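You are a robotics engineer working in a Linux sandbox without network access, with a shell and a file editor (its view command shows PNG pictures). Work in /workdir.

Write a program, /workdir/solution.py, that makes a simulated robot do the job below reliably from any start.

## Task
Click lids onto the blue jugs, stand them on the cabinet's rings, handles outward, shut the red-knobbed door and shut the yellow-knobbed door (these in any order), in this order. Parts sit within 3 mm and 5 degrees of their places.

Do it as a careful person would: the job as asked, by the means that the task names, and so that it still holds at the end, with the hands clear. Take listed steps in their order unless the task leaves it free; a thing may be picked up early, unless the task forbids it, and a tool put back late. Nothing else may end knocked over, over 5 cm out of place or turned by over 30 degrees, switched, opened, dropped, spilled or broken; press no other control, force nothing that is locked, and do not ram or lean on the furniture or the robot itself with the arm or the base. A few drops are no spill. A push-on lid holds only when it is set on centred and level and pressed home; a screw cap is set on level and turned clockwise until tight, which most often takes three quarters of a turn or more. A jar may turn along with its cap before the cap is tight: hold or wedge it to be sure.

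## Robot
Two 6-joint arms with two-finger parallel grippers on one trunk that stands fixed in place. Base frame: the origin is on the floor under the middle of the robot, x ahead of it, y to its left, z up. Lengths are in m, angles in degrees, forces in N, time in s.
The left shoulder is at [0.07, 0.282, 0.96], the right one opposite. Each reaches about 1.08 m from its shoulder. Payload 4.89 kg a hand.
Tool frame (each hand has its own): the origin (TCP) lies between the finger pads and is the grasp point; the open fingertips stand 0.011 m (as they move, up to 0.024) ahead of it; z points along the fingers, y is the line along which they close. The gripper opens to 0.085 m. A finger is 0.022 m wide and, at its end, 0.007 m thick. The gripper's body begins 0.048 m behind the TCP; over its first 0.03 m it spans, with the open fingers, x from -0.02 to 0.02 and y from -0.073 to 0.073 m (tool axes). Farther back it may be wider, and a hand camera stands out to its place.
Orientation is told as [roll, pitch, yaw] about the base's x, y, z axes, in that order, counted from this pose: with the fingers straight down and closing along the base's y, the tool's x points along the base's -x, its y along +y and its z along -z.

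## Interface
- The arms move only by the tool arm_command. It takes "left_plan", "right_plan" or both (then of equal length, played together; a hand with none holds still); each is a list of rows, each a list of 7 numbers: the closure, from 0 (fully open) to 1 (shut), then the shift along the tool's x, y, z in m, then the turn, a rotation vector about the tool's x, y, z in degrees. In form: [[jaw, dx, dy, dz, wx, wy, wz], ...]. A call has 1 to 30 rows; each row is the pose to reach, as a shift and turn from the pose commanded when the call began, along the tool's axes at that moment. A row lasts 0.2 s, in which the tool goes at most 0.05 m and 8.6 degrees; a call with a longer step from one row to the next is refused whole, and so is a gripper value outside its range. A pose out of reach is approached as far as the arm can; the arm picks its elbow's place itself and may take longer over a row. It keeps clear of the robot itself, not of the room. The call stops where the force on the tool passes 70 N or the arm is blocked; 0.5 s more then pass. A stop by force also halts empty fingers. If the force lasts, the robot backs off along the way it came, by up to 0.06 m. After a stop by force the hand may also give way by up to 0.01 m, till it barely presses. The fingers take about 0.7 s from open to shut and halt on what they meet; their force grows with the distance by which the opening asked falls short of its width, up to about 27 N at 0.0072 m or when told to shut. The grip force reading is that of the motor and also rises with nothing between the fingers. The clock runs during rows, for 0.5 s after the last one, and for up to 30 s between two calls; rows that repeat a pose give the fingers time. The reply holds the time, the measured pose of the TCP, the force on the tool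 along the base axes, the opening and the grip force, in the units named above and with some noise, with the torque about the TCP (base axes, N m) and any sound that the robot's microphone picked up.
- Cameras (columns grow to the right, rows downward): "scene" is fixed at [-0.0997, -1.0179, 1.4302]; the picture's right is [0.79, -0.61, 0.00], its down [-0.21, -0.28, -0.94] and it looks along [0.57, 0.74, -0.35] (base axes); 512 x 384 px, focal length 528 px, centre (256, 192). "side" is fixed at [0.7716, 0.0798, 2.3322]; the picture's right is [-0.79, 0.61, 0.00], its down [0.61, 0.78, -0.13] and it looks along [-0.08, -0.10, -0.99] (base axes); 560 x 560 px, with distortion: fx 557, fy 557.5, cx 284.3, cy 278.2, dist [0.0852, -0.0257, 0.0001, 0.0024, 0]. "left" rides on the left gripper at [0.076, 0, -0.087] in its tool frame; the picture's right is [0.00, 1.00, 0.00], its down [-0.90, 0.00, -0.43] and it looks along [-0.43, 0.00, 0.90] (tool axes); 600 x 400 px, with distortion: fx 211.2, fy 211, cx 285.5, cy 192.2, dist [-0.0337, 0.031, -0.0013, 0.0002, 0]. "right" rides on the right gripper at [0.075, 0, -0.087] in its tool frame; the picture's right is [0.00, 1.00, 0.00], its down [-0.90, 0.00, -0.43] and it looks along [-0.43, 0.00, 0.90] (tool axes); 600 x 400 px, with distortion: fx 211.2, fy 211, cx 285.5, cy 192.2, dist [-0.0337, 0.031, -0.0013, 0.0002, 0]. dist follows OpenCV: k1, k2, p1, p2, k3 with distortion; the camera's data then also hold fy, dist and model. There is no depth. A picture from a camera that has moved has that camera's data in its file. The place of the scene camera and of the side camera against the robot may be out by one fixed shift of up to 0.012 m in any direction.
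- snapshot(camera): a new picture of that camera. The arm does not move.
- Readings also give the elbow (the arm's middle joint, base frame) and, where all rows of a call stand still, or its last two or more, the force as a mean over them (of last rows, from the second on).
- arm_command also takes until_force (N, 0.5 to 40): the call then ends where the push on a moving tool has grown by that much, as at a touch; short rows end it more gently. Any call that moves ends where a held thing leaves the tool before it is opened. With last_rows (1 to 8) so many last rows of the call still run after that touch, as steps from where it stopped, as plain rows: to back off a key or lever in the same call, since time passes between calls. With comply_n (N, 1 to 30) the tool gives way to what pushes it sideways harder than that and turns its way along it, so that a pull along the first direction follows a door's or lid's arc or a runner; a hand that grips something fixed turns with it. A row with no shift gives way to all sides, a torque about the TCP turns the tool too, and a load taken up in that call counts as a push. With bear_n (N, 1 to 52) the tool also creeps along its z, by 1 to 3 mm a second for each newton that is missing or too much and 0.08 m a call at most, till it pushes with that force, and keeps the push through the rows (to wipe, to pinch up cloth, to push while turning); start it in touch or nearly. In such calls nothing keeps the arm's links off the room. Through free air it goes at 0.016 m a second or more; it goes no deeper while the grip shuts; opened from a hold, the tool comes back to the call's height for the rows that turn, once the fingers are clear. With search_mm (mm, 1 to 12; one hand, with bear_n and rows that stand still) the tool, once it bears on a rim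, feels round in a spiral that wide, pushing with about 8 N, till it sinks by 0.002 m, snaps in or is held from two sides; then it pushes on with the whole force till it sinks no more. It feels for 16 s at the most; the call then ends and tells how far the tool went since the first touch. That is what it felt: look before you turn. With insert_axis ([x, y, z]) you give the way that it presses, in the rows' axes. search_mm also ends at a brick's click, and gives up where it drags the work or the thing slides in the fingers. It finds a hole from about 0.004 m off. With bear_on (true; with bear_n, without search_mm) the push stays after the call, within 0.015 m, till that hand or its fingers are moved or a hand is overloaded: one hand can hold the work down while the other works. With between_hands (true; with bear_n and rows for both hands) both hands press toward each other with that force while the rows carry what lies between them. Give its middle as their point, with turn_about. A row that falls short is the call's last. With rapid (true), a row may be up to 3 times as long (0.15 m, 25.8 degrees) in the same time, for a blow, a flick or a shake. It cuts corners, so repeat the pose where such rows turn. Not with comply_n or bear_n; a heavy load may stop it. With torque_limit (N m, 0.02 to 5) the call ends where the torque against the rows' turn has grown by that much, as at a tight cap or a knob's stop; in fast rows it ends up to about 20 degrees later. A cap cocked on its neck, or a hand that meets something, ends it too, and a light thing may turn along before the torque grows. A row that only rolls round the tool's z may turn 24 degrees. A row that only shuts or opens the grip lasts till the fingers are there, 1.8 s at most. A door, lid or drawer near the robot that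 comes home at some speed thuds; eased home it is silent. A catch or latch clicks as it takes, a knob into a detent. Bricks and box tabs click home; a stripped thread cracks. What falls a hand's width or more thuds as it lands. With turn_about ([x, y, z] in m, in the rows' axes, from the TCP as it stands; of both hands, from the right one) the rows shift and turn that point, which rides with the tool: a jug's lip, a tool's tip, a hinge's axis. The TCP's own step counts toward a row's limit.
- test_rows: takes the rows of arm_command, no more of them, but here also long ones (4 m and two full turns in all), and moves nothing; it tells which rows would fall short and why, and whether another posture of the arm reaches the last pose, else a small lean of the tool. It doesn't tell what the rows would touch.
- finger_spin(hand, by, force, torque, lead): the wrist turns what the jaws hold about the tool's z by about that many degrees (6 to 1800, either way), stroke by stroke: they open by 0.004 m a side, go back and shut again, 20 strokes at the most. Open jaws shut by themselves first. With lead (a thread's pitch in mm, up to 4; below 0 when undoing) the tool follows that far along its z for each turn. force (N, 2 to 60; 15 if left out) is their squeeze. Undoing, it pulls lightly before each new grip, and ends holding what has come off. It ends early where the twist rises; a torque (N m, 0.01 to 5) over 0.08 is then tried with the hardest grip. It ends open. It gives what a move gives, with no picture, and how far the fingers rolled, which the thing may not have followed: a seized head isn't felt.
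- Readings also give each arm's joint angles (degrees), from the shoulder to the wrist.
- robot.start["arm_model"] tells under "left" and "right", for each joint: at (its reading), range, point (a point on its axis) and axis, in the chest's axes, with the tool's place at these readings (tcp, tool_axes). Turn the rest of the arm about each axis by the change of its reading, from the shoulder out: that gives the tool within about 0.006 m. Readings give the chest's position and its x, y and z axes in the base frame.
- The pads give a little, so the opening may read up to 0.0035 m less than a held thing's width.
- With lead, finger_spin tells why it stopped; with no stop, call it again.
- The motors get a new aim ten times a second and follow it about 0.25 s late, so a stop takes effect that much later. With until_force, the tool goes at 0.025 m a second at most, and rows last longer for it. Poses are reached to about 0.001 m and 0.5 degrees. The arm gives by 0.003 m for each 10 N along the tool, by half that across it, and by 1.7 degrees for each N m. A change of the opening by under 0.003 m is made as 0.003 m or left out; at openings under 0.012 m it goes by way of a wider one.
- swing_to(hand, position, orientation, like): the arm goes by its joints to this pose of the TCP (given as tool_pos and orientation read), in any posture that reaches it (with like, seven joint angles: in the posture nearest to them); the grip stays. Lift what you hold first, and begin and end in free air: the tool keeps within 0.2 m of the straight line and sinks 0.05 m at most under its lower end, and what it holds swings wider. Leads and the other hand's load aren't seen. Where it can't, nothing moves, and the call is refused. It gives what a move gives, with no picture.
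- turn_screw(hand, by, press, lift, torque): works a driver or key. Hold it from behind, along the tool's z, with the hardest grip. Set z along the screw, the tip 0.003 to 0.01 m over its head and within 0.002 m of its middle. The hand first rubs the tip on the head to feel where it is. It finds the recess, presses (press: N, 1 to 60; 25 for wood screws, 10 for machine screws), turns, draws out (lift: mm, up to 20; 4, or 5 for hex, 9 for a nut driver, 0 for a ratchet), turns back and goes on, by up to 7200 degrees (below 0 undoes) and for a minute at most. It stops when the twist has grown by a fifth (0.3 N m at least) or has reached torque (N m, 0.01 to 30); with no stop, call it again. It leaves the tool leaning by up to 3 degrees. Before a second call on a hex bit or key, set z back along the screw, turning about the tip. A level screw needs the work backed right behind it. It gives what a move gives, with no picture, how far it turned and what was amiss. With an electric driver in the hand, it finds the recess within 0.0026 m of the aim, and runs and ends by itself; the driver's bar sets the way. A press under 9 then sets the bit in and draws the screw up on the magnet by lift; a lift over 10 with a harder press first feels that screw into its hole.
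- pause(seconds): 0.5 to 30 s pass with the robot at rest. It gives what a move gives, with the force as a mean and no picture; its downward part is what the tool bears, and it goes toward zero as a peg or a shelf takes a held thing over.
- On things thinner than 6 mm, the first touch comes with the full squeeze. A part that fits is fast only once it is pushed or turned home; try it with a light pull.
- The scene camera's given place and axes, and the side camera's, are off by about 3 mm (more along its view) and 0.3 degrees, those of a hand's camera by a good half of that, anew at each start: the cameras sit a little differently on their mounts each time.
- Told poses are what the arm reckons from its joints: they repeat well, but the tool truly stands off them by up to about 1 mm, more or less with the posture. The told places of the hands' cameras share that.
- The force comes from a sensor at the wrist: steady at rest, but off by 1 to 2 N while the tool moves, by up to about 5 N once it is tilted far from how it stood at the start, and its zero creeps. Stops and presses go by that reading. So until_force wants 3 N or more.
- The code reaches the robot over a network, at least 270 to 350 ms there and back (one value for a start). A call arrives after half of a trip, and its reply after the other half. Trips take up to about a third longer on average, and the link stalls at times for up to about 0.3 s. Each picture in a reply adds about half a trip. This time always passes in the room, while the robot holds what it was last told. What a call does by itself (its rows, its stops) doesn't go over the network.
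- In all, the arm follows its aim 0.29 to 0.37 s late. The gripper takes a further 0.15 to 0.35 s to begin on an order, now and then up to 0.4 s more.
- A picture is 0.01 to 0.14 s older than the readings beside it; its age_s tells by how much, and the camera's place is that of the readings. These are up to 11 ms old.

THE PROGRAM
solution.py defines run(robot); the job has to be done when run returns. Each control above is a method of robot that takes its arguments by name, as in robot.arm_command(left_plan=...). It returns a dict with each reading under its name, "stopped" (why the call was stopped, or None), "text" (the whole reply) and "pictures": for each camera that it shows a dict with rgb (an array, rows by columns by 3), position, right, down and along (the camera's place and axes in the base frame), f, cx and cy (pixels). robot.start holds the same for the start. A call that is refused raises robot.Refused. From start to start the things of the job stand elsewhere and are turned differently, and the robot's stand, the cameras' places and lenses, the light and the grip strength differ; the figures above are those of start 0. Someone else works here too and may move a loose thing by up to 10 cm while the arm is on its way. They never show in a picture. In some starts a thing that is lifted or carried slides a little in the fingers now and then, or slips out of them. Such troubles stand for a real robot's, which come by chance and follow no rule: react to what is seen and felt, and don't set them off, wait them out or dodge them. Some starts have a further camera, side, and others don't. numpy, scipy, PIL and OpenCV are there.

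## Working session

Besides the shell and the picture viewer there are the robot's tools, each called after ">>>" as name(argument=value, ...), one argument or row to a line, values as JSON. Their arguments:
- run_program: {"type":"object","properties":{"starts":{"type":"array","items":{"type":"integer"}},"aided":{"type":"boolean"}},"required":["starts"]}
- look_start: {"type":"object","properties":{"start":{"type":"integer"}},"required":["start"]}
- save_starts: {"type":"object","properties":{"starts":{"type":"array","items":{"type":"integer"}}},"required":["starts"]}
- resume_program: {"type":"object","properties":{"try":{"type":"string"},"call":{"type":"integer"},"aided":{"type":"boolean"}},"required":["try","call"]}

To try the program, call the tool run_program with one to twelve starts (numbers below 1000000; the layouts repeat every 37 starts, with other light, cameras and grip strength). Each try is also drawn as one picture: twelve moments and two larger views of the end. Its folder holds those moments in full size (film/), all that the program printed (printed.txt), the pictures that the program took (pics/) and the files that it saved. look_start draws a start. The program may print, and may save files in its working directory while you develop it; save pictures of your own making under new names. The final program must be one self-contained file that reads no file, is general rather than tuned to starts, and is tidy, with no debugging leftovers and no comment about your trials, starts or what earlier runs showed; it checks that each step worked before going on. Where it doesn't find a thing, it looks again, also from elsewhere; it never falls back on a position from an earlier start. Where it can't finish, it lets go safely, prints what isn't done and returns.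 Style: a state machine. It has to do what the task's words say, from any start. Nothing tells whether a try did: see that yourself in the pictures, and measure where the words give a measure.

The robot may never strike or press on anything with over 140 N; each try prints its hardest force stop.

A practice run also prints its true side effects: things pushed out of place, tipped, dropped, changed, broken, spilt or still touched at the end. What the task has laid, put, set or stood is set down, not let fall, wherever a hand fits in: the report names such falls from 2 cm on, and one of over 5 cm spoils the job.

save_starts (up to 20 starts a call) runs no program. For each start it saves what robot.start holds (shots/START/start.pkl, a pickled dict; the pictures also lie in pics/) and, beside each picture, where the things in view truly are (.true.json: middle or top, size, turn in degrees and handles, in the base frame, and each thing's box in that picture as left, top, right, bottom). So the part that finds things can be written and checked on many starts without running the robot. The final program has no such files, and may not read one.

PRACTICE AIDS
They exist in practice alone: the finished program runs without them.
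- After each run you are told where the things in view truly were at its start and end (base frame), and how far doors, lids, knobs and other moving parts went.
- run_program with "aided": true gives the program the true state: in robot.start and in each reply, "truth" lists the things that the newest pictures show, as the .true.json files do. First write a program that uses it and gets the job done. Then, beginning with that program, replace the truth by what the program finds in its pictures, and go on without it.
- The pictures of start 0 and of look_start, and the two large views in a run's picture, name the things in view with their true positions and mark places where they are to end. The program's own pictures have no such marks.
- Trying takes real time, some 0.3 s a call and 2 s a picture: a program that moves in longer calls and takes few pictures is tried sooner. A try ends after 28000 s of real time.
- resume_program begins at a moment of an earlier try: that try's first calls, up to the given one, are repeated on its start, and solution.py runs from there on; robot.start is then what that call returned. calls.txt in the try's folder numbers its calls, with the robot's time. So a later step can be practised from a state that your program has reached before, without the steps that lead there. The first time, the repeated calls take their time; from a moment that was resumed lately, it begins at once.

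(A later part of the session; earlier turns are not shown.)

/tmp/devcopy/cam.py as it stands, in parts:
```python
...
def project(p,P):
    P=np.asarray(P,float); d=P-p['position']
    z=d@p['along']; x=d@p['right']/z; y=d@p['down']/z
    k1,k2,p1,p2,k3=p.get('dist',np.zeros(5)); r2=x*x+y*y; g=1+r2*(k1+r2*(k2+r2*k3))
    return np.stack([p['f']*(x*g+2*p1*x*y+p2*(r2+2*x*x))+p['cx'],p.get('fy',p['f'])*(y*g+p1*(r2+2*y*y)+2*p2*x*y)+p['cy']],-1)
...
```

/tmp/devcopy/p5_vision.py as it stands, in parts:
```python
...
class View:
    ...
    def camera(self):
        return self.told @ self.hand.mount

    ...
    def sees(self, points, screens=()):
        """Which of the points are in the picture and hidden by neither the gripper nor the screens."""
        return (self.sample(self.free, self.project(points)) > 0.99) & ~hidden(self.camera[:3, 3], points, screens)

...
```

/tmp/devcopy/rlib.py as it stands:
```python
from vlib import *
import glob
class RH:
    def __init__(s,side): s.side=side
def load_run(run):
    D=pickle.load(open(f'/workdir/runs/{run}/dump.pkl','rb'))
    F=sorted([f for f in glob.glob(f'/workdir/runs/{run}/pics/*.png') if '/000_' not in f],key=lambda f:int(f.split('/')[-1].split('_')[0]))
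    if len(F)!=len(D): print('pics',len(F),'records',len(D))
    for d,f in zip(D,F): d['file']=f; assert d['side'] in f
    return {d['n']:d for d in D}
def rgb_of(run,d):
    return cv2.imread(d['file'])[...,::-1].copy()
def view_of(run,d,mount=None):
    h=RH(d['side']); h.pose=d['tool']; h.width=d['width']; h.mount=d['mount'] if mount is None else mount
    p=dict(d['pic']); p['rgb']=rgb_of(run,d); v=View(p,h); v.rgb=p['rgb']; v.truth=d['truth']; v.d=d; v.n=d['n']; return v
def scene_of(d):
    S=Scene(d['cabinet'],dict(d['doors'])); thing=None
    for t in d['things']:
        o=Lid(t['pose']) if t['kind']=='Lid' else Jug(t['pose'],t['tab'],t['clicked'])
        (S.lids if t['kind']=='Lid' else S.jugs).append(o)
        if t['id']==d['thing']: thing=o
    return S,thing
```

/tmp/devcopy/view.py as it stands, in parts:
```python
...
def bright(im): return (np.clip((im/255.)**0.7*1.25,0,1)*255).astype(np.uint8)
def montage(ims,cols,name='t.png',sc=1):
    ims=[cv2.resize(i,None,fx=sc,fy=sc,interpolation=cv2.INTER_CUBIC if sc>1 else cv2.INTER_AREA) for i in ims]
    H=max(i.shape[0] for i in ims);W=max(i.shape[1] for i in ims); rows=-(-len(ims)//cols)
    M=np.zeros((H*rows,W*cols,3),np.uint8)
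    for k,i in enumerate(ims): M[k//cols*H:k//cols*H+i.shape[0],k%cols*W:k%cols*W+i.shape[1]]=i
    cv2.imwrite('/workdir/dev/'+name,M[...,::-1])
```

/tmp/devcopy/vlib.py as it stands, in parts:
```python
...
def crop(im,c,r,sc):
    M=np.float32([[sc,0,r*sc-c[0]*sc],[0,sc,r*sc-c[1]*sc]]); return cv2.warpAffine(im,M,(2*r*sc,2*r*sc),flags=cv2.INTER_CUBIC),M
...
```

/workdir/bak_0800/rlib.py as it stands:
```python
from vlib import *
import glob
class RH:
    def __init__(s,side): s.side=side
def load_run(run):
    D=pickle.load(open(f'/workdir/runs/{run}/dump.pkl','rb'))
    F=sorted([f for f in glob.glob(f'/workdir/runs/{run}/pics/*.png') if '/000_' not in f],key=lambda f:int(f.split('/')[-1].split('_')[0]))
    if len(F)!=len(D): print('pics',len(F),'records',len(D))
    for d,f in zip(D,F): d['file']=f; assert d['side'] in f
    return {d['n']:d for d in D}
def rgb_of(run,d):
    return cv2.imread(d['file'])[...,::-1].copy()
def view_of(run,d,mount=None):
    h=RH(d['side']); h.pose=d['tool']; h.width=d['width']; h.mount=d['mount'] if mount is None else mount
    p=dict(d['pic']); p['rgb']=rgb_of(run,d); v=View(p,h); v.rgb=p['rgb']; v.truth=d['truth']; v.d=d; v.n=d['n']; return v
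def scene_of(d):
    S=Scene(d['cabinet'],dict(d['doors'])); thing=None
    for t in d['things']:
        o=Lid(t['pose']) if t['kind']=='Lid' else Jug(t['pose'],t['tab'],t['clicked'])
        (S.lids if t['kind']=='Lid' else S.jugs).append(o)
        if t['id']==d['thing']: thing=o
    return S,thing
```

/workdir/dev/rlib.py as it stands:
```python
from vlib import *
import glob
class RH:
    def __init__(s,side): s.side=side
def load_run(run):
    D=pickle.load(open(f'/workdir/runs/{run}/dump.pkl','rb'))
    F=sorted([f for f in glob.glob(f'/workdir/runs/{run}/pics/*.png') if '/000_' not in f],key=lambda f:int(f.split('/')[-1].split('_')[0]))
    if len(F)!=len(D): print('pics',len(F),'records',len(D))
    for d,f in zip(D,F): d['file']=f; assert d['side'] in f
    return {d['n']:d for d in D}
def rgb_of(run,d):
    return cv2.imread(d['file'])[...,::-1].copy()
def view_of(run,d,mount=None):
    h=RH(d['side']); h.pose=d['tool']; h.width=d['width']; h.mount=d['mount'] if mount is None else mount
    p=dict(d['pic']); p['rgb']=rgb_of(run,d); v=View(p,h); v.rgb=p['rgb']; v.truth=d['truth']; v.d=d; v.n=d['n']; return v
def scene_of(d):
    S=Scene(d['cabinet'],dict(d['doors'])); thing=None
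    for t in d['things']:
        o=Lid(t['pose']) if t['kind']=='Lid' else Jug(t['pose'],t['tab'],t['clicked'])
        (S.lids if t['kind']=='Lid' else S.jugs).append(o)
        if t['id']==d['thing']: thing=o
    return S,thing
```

```bash
cd /workdir/dev; grep -B9 -A3 "TROUBLE take" /workdir/runs/025_start225/log.txt | cut -c1-200; echo ======; grep -A70 FORCED /workdir/runs/025_start239/log.txt | grep -v "door " | cut -c1-190 | head -48; echo =====;  grep -B8 -A1 "TROUBLE take" /workdir/runs/025_start248/log.txt | cut -c1-200
```

```text
    lowered to 1.5
    locate #137 Jug n1 sup 0.73/0.72 cnt 267 moved [ 0.9 -2.4  0. ] 4.0deg err [ 0.4 -0.4 -1.6] [ 0.2  0.8 -1.1] dyaw 0 tilt 0/0
 choose #137 t=348 real=596 
APPROACH #137 t=348 real=599 right Lid tab 0>0 (0.13,-0.16)>(0.00,-0.09)  c0.5
    locate #141 Lid n1 sup 0.97/0.97 cnt 97 moved [-0.5  0.4  0. ] 0.0deg err [-0.8 -0.  -1.1]  dyaw -1 tilt 0/0
    locate #143 Lid n2 sup 0.92/0.91 cnt 131 moved [ 0.2 -0.1  0. ] 0.0deg err [-0.6 -0.1 -1.1]  dyaw -1 tilt 0/0
 take #144 t=363 real=610 
      #145 r stop='touch' F=[-0.7 -0.3  2.2] w=0.0400 [] 
    feel left 9.9
TROUBLE take the fingers met something on their way in
 recover #145 t=366 real=612 
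 survey #149 t=379 real=619 
    door red 110.50866599421559 [112.0]
======
FORCED DROP at [ 378.3 -148.9  194.1] tab
TROUBLE carry forced drop
 recover #269 t=631 real=1113 
 survey #274 t=645 real=1121 
  stock from 8 views; doors {'red': 110.5020740800633, 'yellow': 110.41755787378754} cabinet [780.8 -18.9 721.7] -45.0 [([0.649, 0.11, 0.722], 112.0), ([0.909, -0.15, 0.722], 112.0)]
     Jug [-489.4   81.3  -12. ] kept 178.8397214002191 True  err [ 0.  -1.1 -0.8] [ 0.4 -0.5 -0.3] dyaw -0 tilt 0/0
     Jug [397.3 -84.5  37.8]  -100.441792092196 True DOUBT err [ 1.1 -0.7 -0.3] [ 1.8 -1.9 -0.6] dyaw 1 tilt 93/92
     Jug [-0.5 94.1 10.2] kept -84.96113703237192 True  err [ 0.4 -0.5 -0.6] [-0.1 -0.7 -0.1] dyaw -0 tilt 0/0
  stock from 10 views; doors {'red': 110.5020740800633, 'yellow': 110.41755787378754} cabinet [780.8 -18.9 721.7] -45.0 [([0.649, 0.11, 0.722], 112.0), ([0.909, -0.15, 0.722], 112.0)]
     Jug [-489.4   81.3  -12. ] kept 178.8397214002191 True  err [ 0.  -1.1 -0.8] [ 0.5 -0.5 -0.3] dyaw -0 tilt 0/0
     Jug [397.5 -85.3  39.3]  -100.441792092196 True DOUBT err [ 0.9 -0.6  0.4] [ 1.1 -0.9  0.2] dyaw 0 tilt 93/92
     Jug [-0.5 94.1 10.2] kept -84.96113703237192 True  err [ 0.4 -0.6 -0.6] [-0.  -0.8 -0.1] dyaw -0 tilt 0/0
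 choose #299 t=721 real=1639 
APPROACH #299 t=721 real=1650 left Jug tab 0>0 (-0.49,0.08)>(-0.37,0.08)  c4.3
    locate #303 Jug n1 sup 0.85/0.85 cnt 207 moved [0.5 0.5 0. ] 0.3deg err [ 0.4 -0.5 -0.8] [ 0.5  0.1 -0.3] dyaw 0 tilt 0/0
    locate #305 Jug n2 sup 0.83/0.81 cnt 183 moved [ 0.  -0.1  0. ] 0.0deg err [ 0.4 -0.7 -0.8] [ 0.4 -0.1 -0.3] dyaw 0 tilt 0/0
 take #306 t=770 real=1677 
    locate #308 Jug n1 sup 0.76/0.77 cnt 203 moved [-0.   0.1  0. ] 0.2deg err [ 0.5 -0.6 -0.8] [ 0.6 -0.  -0.3] dyaw 0 tilt 0/0
    held #311 Jug sup 0.73 cnt 198 w 0.0120 Fz -0.6 moved [-0.4 -0.3 -0.6] 0.5deg err [ 0.4 -0.1 -1.1] [ 0.9  0.4 -1.7] dyaw -0 tilt 0/0
 carry #311 t=778 real=1689 
    held #314 Jug sup 0.85 cnt 197 w 0.0120 Fz -0.5 moved [ 1.1  0.  -1.1] 0.6deg err [ 1.2  0.9 -2.3] [ 0.5 -0.1 -1.9] dyaw -1 tilt 0/0
 set_down #314 t=788 real=1703 
      #316 l stop='touch' F=[-0.4 -0.3  1. ] w=0.0120 [] 
    feel left 5.0
    lowered to -2.0
    locate #319 Jug n1 sup 0.87/0.87 cnt 183 moved [-0.3  0.1  0. ] 0.0deg err [ 0.9 -0.1 -0.8] [ 0.6  0.5 -0.3] dyaw -0 tilt 0/0
 choose #319 t=798 real=1714 
APPROACH #319 t=798 real=1720 right Jug shelve 65>65 (-0.37,0.08)>(-0.11,0.09)  c2.5
    locate #325 Jug n1 sup 0.89/0.89 cnt 191 moved [-0.4 -1.1  0. ] 0.0deg err [ 0.5 -1.2 -0.8] [ 0.2 -0.5 -0.3] dyaw -0 tilt 0/0
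    locate #328 Jug n2 sup 0.75/0.80 cnt 158 moved [-0.6  0.1  0. ] 0.3deg err [ 0.  -1.2 -0.8] [-0.1 -0.7 -0.3] dyaw 0 tilt 0/0
 take #329 t=826 real=1740 
    locate #331 Jug n1 sup 0.82/0.82 cnt 141 moved [1.8 1.8 0. ] 0.0deg err [ 1.9  0.6 -0.8] [ 1.7  1.1 -0.3] dyaw 0 tilt 0/0
    held #334 Jug sup 0.79 cnt 147 w 0.0231 Fz -1.9 moved [1.1 1.1 1.4] 0.4deg err [1.  0.8 0.9] [-0.2  0.3  0.2] dyaw -1 tilt 0/0
 carry #334 t=834 real=1752 
    held #338 Jug sup 0.52 cnt 147 w 0.0231 Fz -2.0 moved [-0.5 -0.3 -0.3] 0.2deg err [1.3 0.5 1. ] [ 0.1  0.3 -0. ] dyaw -1 tilt 1/0
 shelve #338 t=848 real=1770 
    held #342 Jug sup 0.77 cnt 150 w 0.0231 Fz -2.3 moved [-0.6 -1.  -1.2] 0.5deg err [0.8 0.3 0.6] [-0.3 -0.1 -0.6] dyaw -1 tilt 1/1
    ring seen off [-1.6  0.6  0.2]
      #346 r stop='touch' F=[-0.9  1.7 -0.1] w=0.0231 [] 
    feel left 7.0
    lowered to 0.3
 centre #346 t=869 real=1787 
    ring seen off [-1.9  0.8  0.3]
    foot #348 [-3.7  0.4] true [-0.  -0.5]
 centre #350 t=876 real=1794 
    ring seen off [-1.6  0.8  0.3]
    foot #352 [-0.1 -0.1] true [ 3.3 -1.2]
    locate #354 Jug n1 sup 0.81/0.82 cnt 156 moved [1. 2. 0.] 0.0deg err [ 3.6  3.8 -1. ] [ 3.2  3.5 -0.5] dyaw -0 tilt 0/0
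=====
     Jug [  65.4 -104.5   35.1]  -19.461148142548637 True DOUBT err [0.4 0.6 0.9] [ 0.6  0.5 -0. ] dyaw -1 tilt 81/81
     Jug [-22.6 105.4   9.5]  -15.0 True  err [-0.   0.5  0.1] [-0.1  1.2  0.6] dyaw -0 tilt 0/0
 choose #266 t=673 real=1570 
APPROACH #266 t=673 real=1571 right Jug shelve 65>65 (-0.02,0.11)>(-0.11,0.09)  c2.7
    locate #270 Jug n1 sup 0.81/0.81 cnt 134 moved [ 0.7 -0.5  0. ] 0.0deg err [0.7 0.1 0.1] [0.6 0.7 0.6] dyaw -0 tilt 0/0
    locate #272 Jug n2 sup 0.79/0.79 cnt 151 moved [-1.2  0.4  0. ] 0.0deg err [-0.5  0.5  0.1] [-0.6  1.2  0.6] dyaw -0 tilt 0/0
 take #273 t=715 real=1600 
    locate #275 Jug n1 sup 0.69/0.69 cnt 140 moved [-0.4  0.3  0. ] 0.0deg err [-0.9  0.8  0.1] [-0.9  1.5  0.6] dyaw -0 tilt 0/0
TROUBLE take a jug nearby has left its place
 recover #279 t=728 real=1618 
```

```bash
cd /workdir/dev; cat > q25.py <<'EOF'
from rlib import *
def closeups(run,pred,k=3):
    D=load_run(run); out=[]
    for n,d in D.items():
        for t in d['truth'] or []:
            if pred(t):
                v=view_of(run,d); c=np.array(t['centre'])
                if v.sees(c[None])[0]: out.append((np.linalg.norm(v.camera[:3,3]-c),n,v,t))
    out.sort(key=lambda o:o[0]); ims=[]
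    for dist,n,v,t in out[:k]:
        im,M=crop(bright(v.rgb),v.project(np.array(t['centre'])),int(211*0.085/dist),8); ims.append(cv2.resize(im,(400,400),interpolation=cv2.INTER_AREA)); print(run,n,dist,t)
    return ims
ims=closeups('025_start222',lambda t:t['name']=='blue lid' and t['tilt']>60)+closeups('025_start252',lambda t:t['name']=='blue lid' and t['tilt']>60)
montage(ims,3)
EOF
python3 q25.py
```

```text
025_start222 108 0.3033349766980889 {'name': 'blue lid', 'centre': [0.538, 0.256, 0.745], 'size': [0.089, 0.089, 0.046], 'yaw': 78.0, 'tilt': 180, 'foot_top_z': [0.722, 0.768], 'handles': [[0.538, 0.256, 0.73]]}
025_start222 106 0.303798483524278 {'name': 'blue lid', 'centre': [0.538, 0.256, 0.745], 'size': [0.089, 0.089, 0.046], 'yaw': 78.0, 'tilt': 180, 'foot_top_z': [0.722, 0.768], 'handles': [[0.538, 0.256, 0.73]]}
025_start222 124 0.32609802806519617 {'name': 'blue lid', 'centre': [0.538, 0.256, 0.745], 'size': [0.089, 0.089, 0.046], 'yaw': 78.0, 'tilt': 180, 'foot_top_z': [0.722, 0.768], 'handles': [[0.538, 0.256, 0.73]]}
025_start252 397 0.2791689803007361 {'name': 'blue lid', 'centre': [1.001, -0.355, 0.745], 'size': [0.089, 0.089, 0.046], 'yaw': 112.0, 'tilt': 153, 'foot_top_z': [0.704, 0.786], 'handles': [[0.998, -0.349, 0.732]]}
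025_start252 381 0.2844328233927422 {'name': 'blue lid', 'centre': [0.995, -0.357, 0.745], 'size': [0.089, 0.089, 0.046], 'yaw': 124.0, 'tilt': 153, 'foot_top_z': [0.704, 0.786], 'handles': [[0.991, -0.351, 0.732]]}
025_start252 400 0.28948520633395597 {'name': 'blue lid', 'centre': [1.001, -0.355, 0.745], 'size': [0.089, 0.089, 0.046], 'yaw': 112.0, 'tilt': 153, 'foot_top_z': [0.704, 0.786], 'handles': [[0.998, -0.349, 0.732]]}
```

View /workdir/dev/t.png

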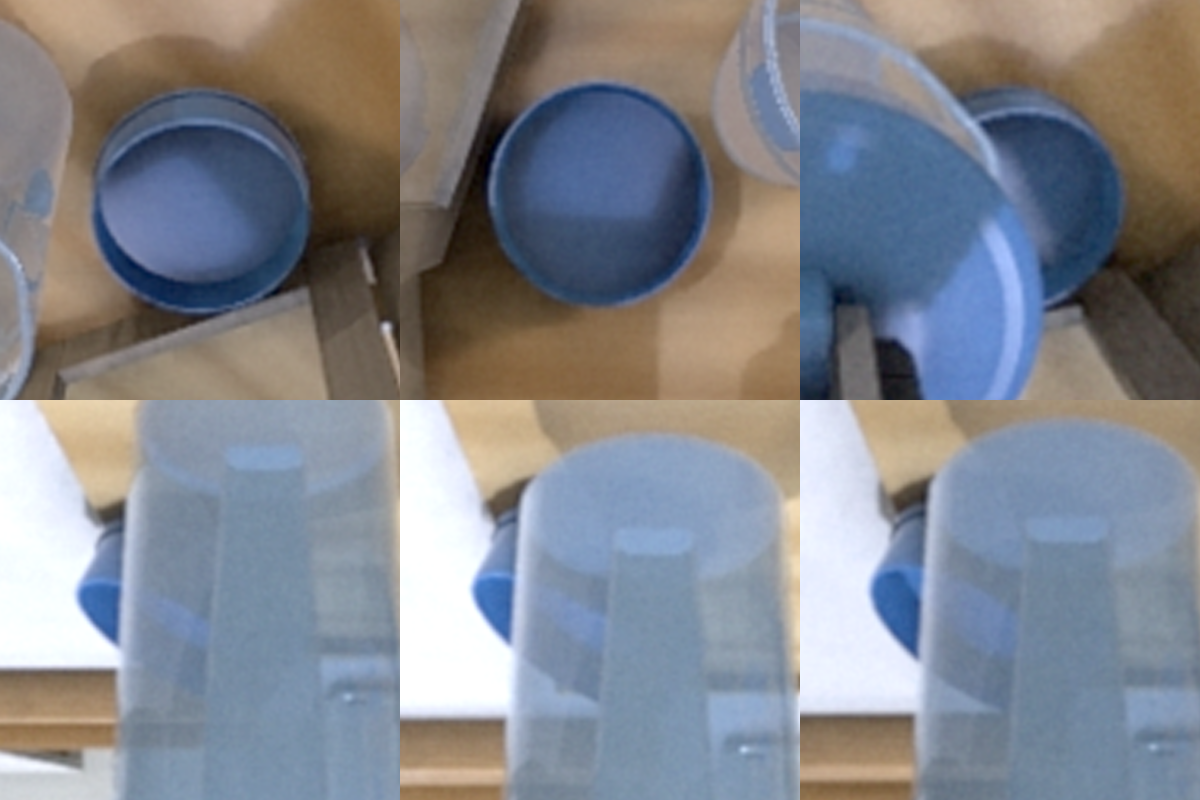

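```bash
cd /workdir/dev; ls -la; wc -l p*.py; cat mk.sh dev.sh devh.sh
```

```text
total 9324
drwxr-xr-x 2 agent agent    4096 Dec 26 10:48 .
drwxr-xr-x 9 agent agent    4096 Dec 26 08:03 ..
-rw-r--r-- 1 agent agent   10158 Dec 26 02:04 aided1.py
-rw-r--r-- 1 agent agent    3441 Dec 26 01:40 base.py
-rw-r--r-- 1 agent agent     429 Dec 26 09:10 c0.txt
-rw-r--r-- 1 agent agent     540 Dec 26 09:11 c1.txt
-rw-r--r-- 1 agent agent     998 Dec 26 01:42 cam.py
-rw-r--r-- 1 agent agent    2875 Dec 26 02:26 collect.py
-rw-r--r-- 1 agent agent     339 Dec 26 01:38 common.py
-rw-r--r-- 1 agent agent    1720 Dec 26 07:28 cover.py
-rw-r--r-- 1 agent agent     596 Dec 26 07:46 cover2.py
-rwxr-xr-x 1 agent agent      59 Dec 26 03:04 dev.sh
-rwxr-xr-x 1 agent agent      67 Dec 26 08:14 devh.sh
-rw-r--r-- 1 agent agent    6547 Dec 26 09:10 devlog.py
-rw-r--r-- 1 agent agent   10494 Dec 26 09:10 e1.py
-rw-r--r-- 1 agent agent     259 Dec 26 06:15 ed.py
-rw-r--r-- 1 agent agent    1774 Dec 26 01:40 exp1.py
-rw-r--r-- 1 agent agent    2151 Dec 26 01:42 exp2.py
-rw-r--r-- 1 agent agent    2045 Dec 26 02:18 exp3.py
-rw-r--r-- 1 agent agent    1438 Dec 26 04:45 exp4.py
-rw-r--r-- 1 agent agent    1502 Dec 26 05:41 exp5.py
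-rw-r--r-- 1 agent agent     917 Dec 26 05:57 exp6.py
-rw-r--r-- 1 agent agent    1832 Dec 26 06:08 exp7.py
-rw-r--r-- 1 agent agent    1530 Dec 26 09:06 exp8.py
-rw-r--r-- 1 agent agent    1014 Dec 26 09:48 exp9.py
-rw-r--r-- 1 agent agent    2039 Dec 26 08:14 hook.py
-rw-r--r-- 1 agent agent     155 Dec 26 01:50 lib.py
-rw-r--r-- 1 agent agent 3041556 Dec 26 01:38 m_scene.png
-rw-r--r-- 1 agent agent 4738497 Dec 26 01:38 m_side.png
-rwxr-xr-x 1 agent agent     105 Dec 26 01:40 mk.sh
-rw-r--r-- 1 agent agent    2316 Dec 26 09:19 o1.txt
-rw-r--r-- 1 agent agent    2163 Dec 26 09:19 o2.txt
-rw-r--r-- 1 agent agent    1914 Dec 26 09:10 offplan.py
-rw-r--r-- 1 agent agent    5761 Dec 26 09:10 p1_geometry.py
-rw-r--r-- 1 agent agent   22022 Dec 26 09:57 p2_world.py
-rw-r--r-- 1 agent agent   24203 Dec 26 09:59 p3_plans.py
-rw-r--r-- 1 agent agent    5324 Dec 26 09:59 p4_hands.py
-rw-r--r-- 1 agent agent   13599 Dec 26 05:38 p5_vision.py
-rw-r--r-- 1 agent agent   16049 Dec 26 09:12 p6_things.py
-rw-r--r-- 1 agent agent   22443 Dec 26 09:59 p7_job.py
-rw-r--r-- 1 agent agent     543 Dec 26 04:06 pics.py
-rw-r--r-- 1 agent agent     897 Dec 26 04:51 q.py
-rw-r--r-- 1 agent agent    3031 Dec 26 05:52 q10.py
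-rw-r--r-- 1 agent agent    2533 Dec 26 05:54 q11.py
-rw-r--r-- 1 agent agent    1463 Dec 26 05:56 q12.py
-rw-r--r-- 1 agent agent     494 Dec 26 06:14 q13.py
-rw-r--r-- 1 agent agent    1183 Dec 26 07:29 q14.py
-rw-r--r-- 1 agent agent     947 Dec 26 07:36 q15.py
-rw-r--r-- 1 agent agent    1143 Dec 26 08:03 q16.py
-rw-r--r-- 1 agent agent     424 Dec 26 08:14 q17.py
-rw-r--r-- 1 agent agent     883 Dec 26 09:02 q18.py
-rw-r--r-- 1 agent agent     683 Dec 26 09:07 q19.py
-rw-r--r-- 1 agent agent     882 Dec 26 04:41 q2.py
-rw-r--r-- 1 agent agent     387 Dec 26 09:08 q20.py
-rw-r--r-- 1 agent agent     107 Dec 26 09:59 q21.py
-rw-r--r-- 1 agent agent     740 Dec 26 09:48 q22.py
-rw-r--r-- 1 agent agent     329 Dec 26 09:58 q23.py
-rw-r--r-- 1 agent agent    1189 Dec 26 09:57 q24.py
-rw-r--r-- 1 agent agent     737 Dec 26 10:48 q25.py
-rw-r--r-- 1 agent agent    3617 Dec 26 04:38 q3.py
-rw-r--r-- 1 agent agent    1057 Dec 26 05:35 q4.py
-rw-r--r-- 1 agent agent    1136 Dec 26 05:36 q5.py
-rw-r--r-- 1 agent agent    1397 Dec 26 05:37 q6.py
-rw-r--r-- 1 agent agent    1409 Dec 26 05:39 q7.py
-rw-r--r-- 1 agent agent    2049 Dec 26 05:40 q8.py
-rw-r--r-- 1 agent agent     499 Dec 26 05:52 q9.py
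-rw-r--r-- 1 agent agent    1087 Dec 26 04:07 rlib.py
-rw-r--r-- 1 agent agent     862 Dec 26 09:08 rplan.py
-rw-r--r-- 1 agent agent    3031 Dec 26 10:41 s0.txt
-rw-r--r-- 1 agent agent    3475 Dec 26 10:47 s1.txt
-rw-r--r-- 1 agent agent     414 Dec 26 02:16 show.py
-rw-r--r-- 1 agent agent    1790 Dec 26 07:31 stock.py
-rw-r--r-- 1 agent agent    1731 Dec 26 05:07 summ.py
-rw-r--r-- 1 agent agent    1954 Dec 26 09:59 synth.py
-rw-r--r-- 1 agent agent  923770 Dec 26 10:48 t.png
-rw-r--r-- 1 agent agent  397034 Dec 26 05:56 t1.png
-rw-r--r-- 1 agent agent    1095 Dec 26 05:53 truth.py
-rw-r--r-- 1 agent agent     546 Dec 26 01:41 view.py
-rw-r--r-- 1 agent agent    2292 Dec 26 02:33 vlib.py
-rw-r--r-- 1 agent agent     602 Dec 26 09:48 way.pkl
-rw-r--r-- 1 agent agent     429 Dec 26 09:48 way.txt
-rw-r--r-- 1 agent agent     750 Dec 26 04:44 zoom.py
   167 p1_geometry.py
   460 p2_world.py
   437 p3_plans.py
   125 p4_hands.py
   258 p5_vision.py
   289 p6_things.py
   482 p7_job.py
    11 pics.py
  2229 total
#!/bin/bash
cd /workdir/dev; cat "$@" > /workdir/solution.py; python3 -m py_compile /workdir/solution.py
#!/bin/bash
cd /workdir/dev; ./mk.sh p[1-7]_*.py devlog.py
#!/bin/bash
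cd /workdir/dev; ./mk.sh p[1-7]_*.py devlog.py hook.py
```

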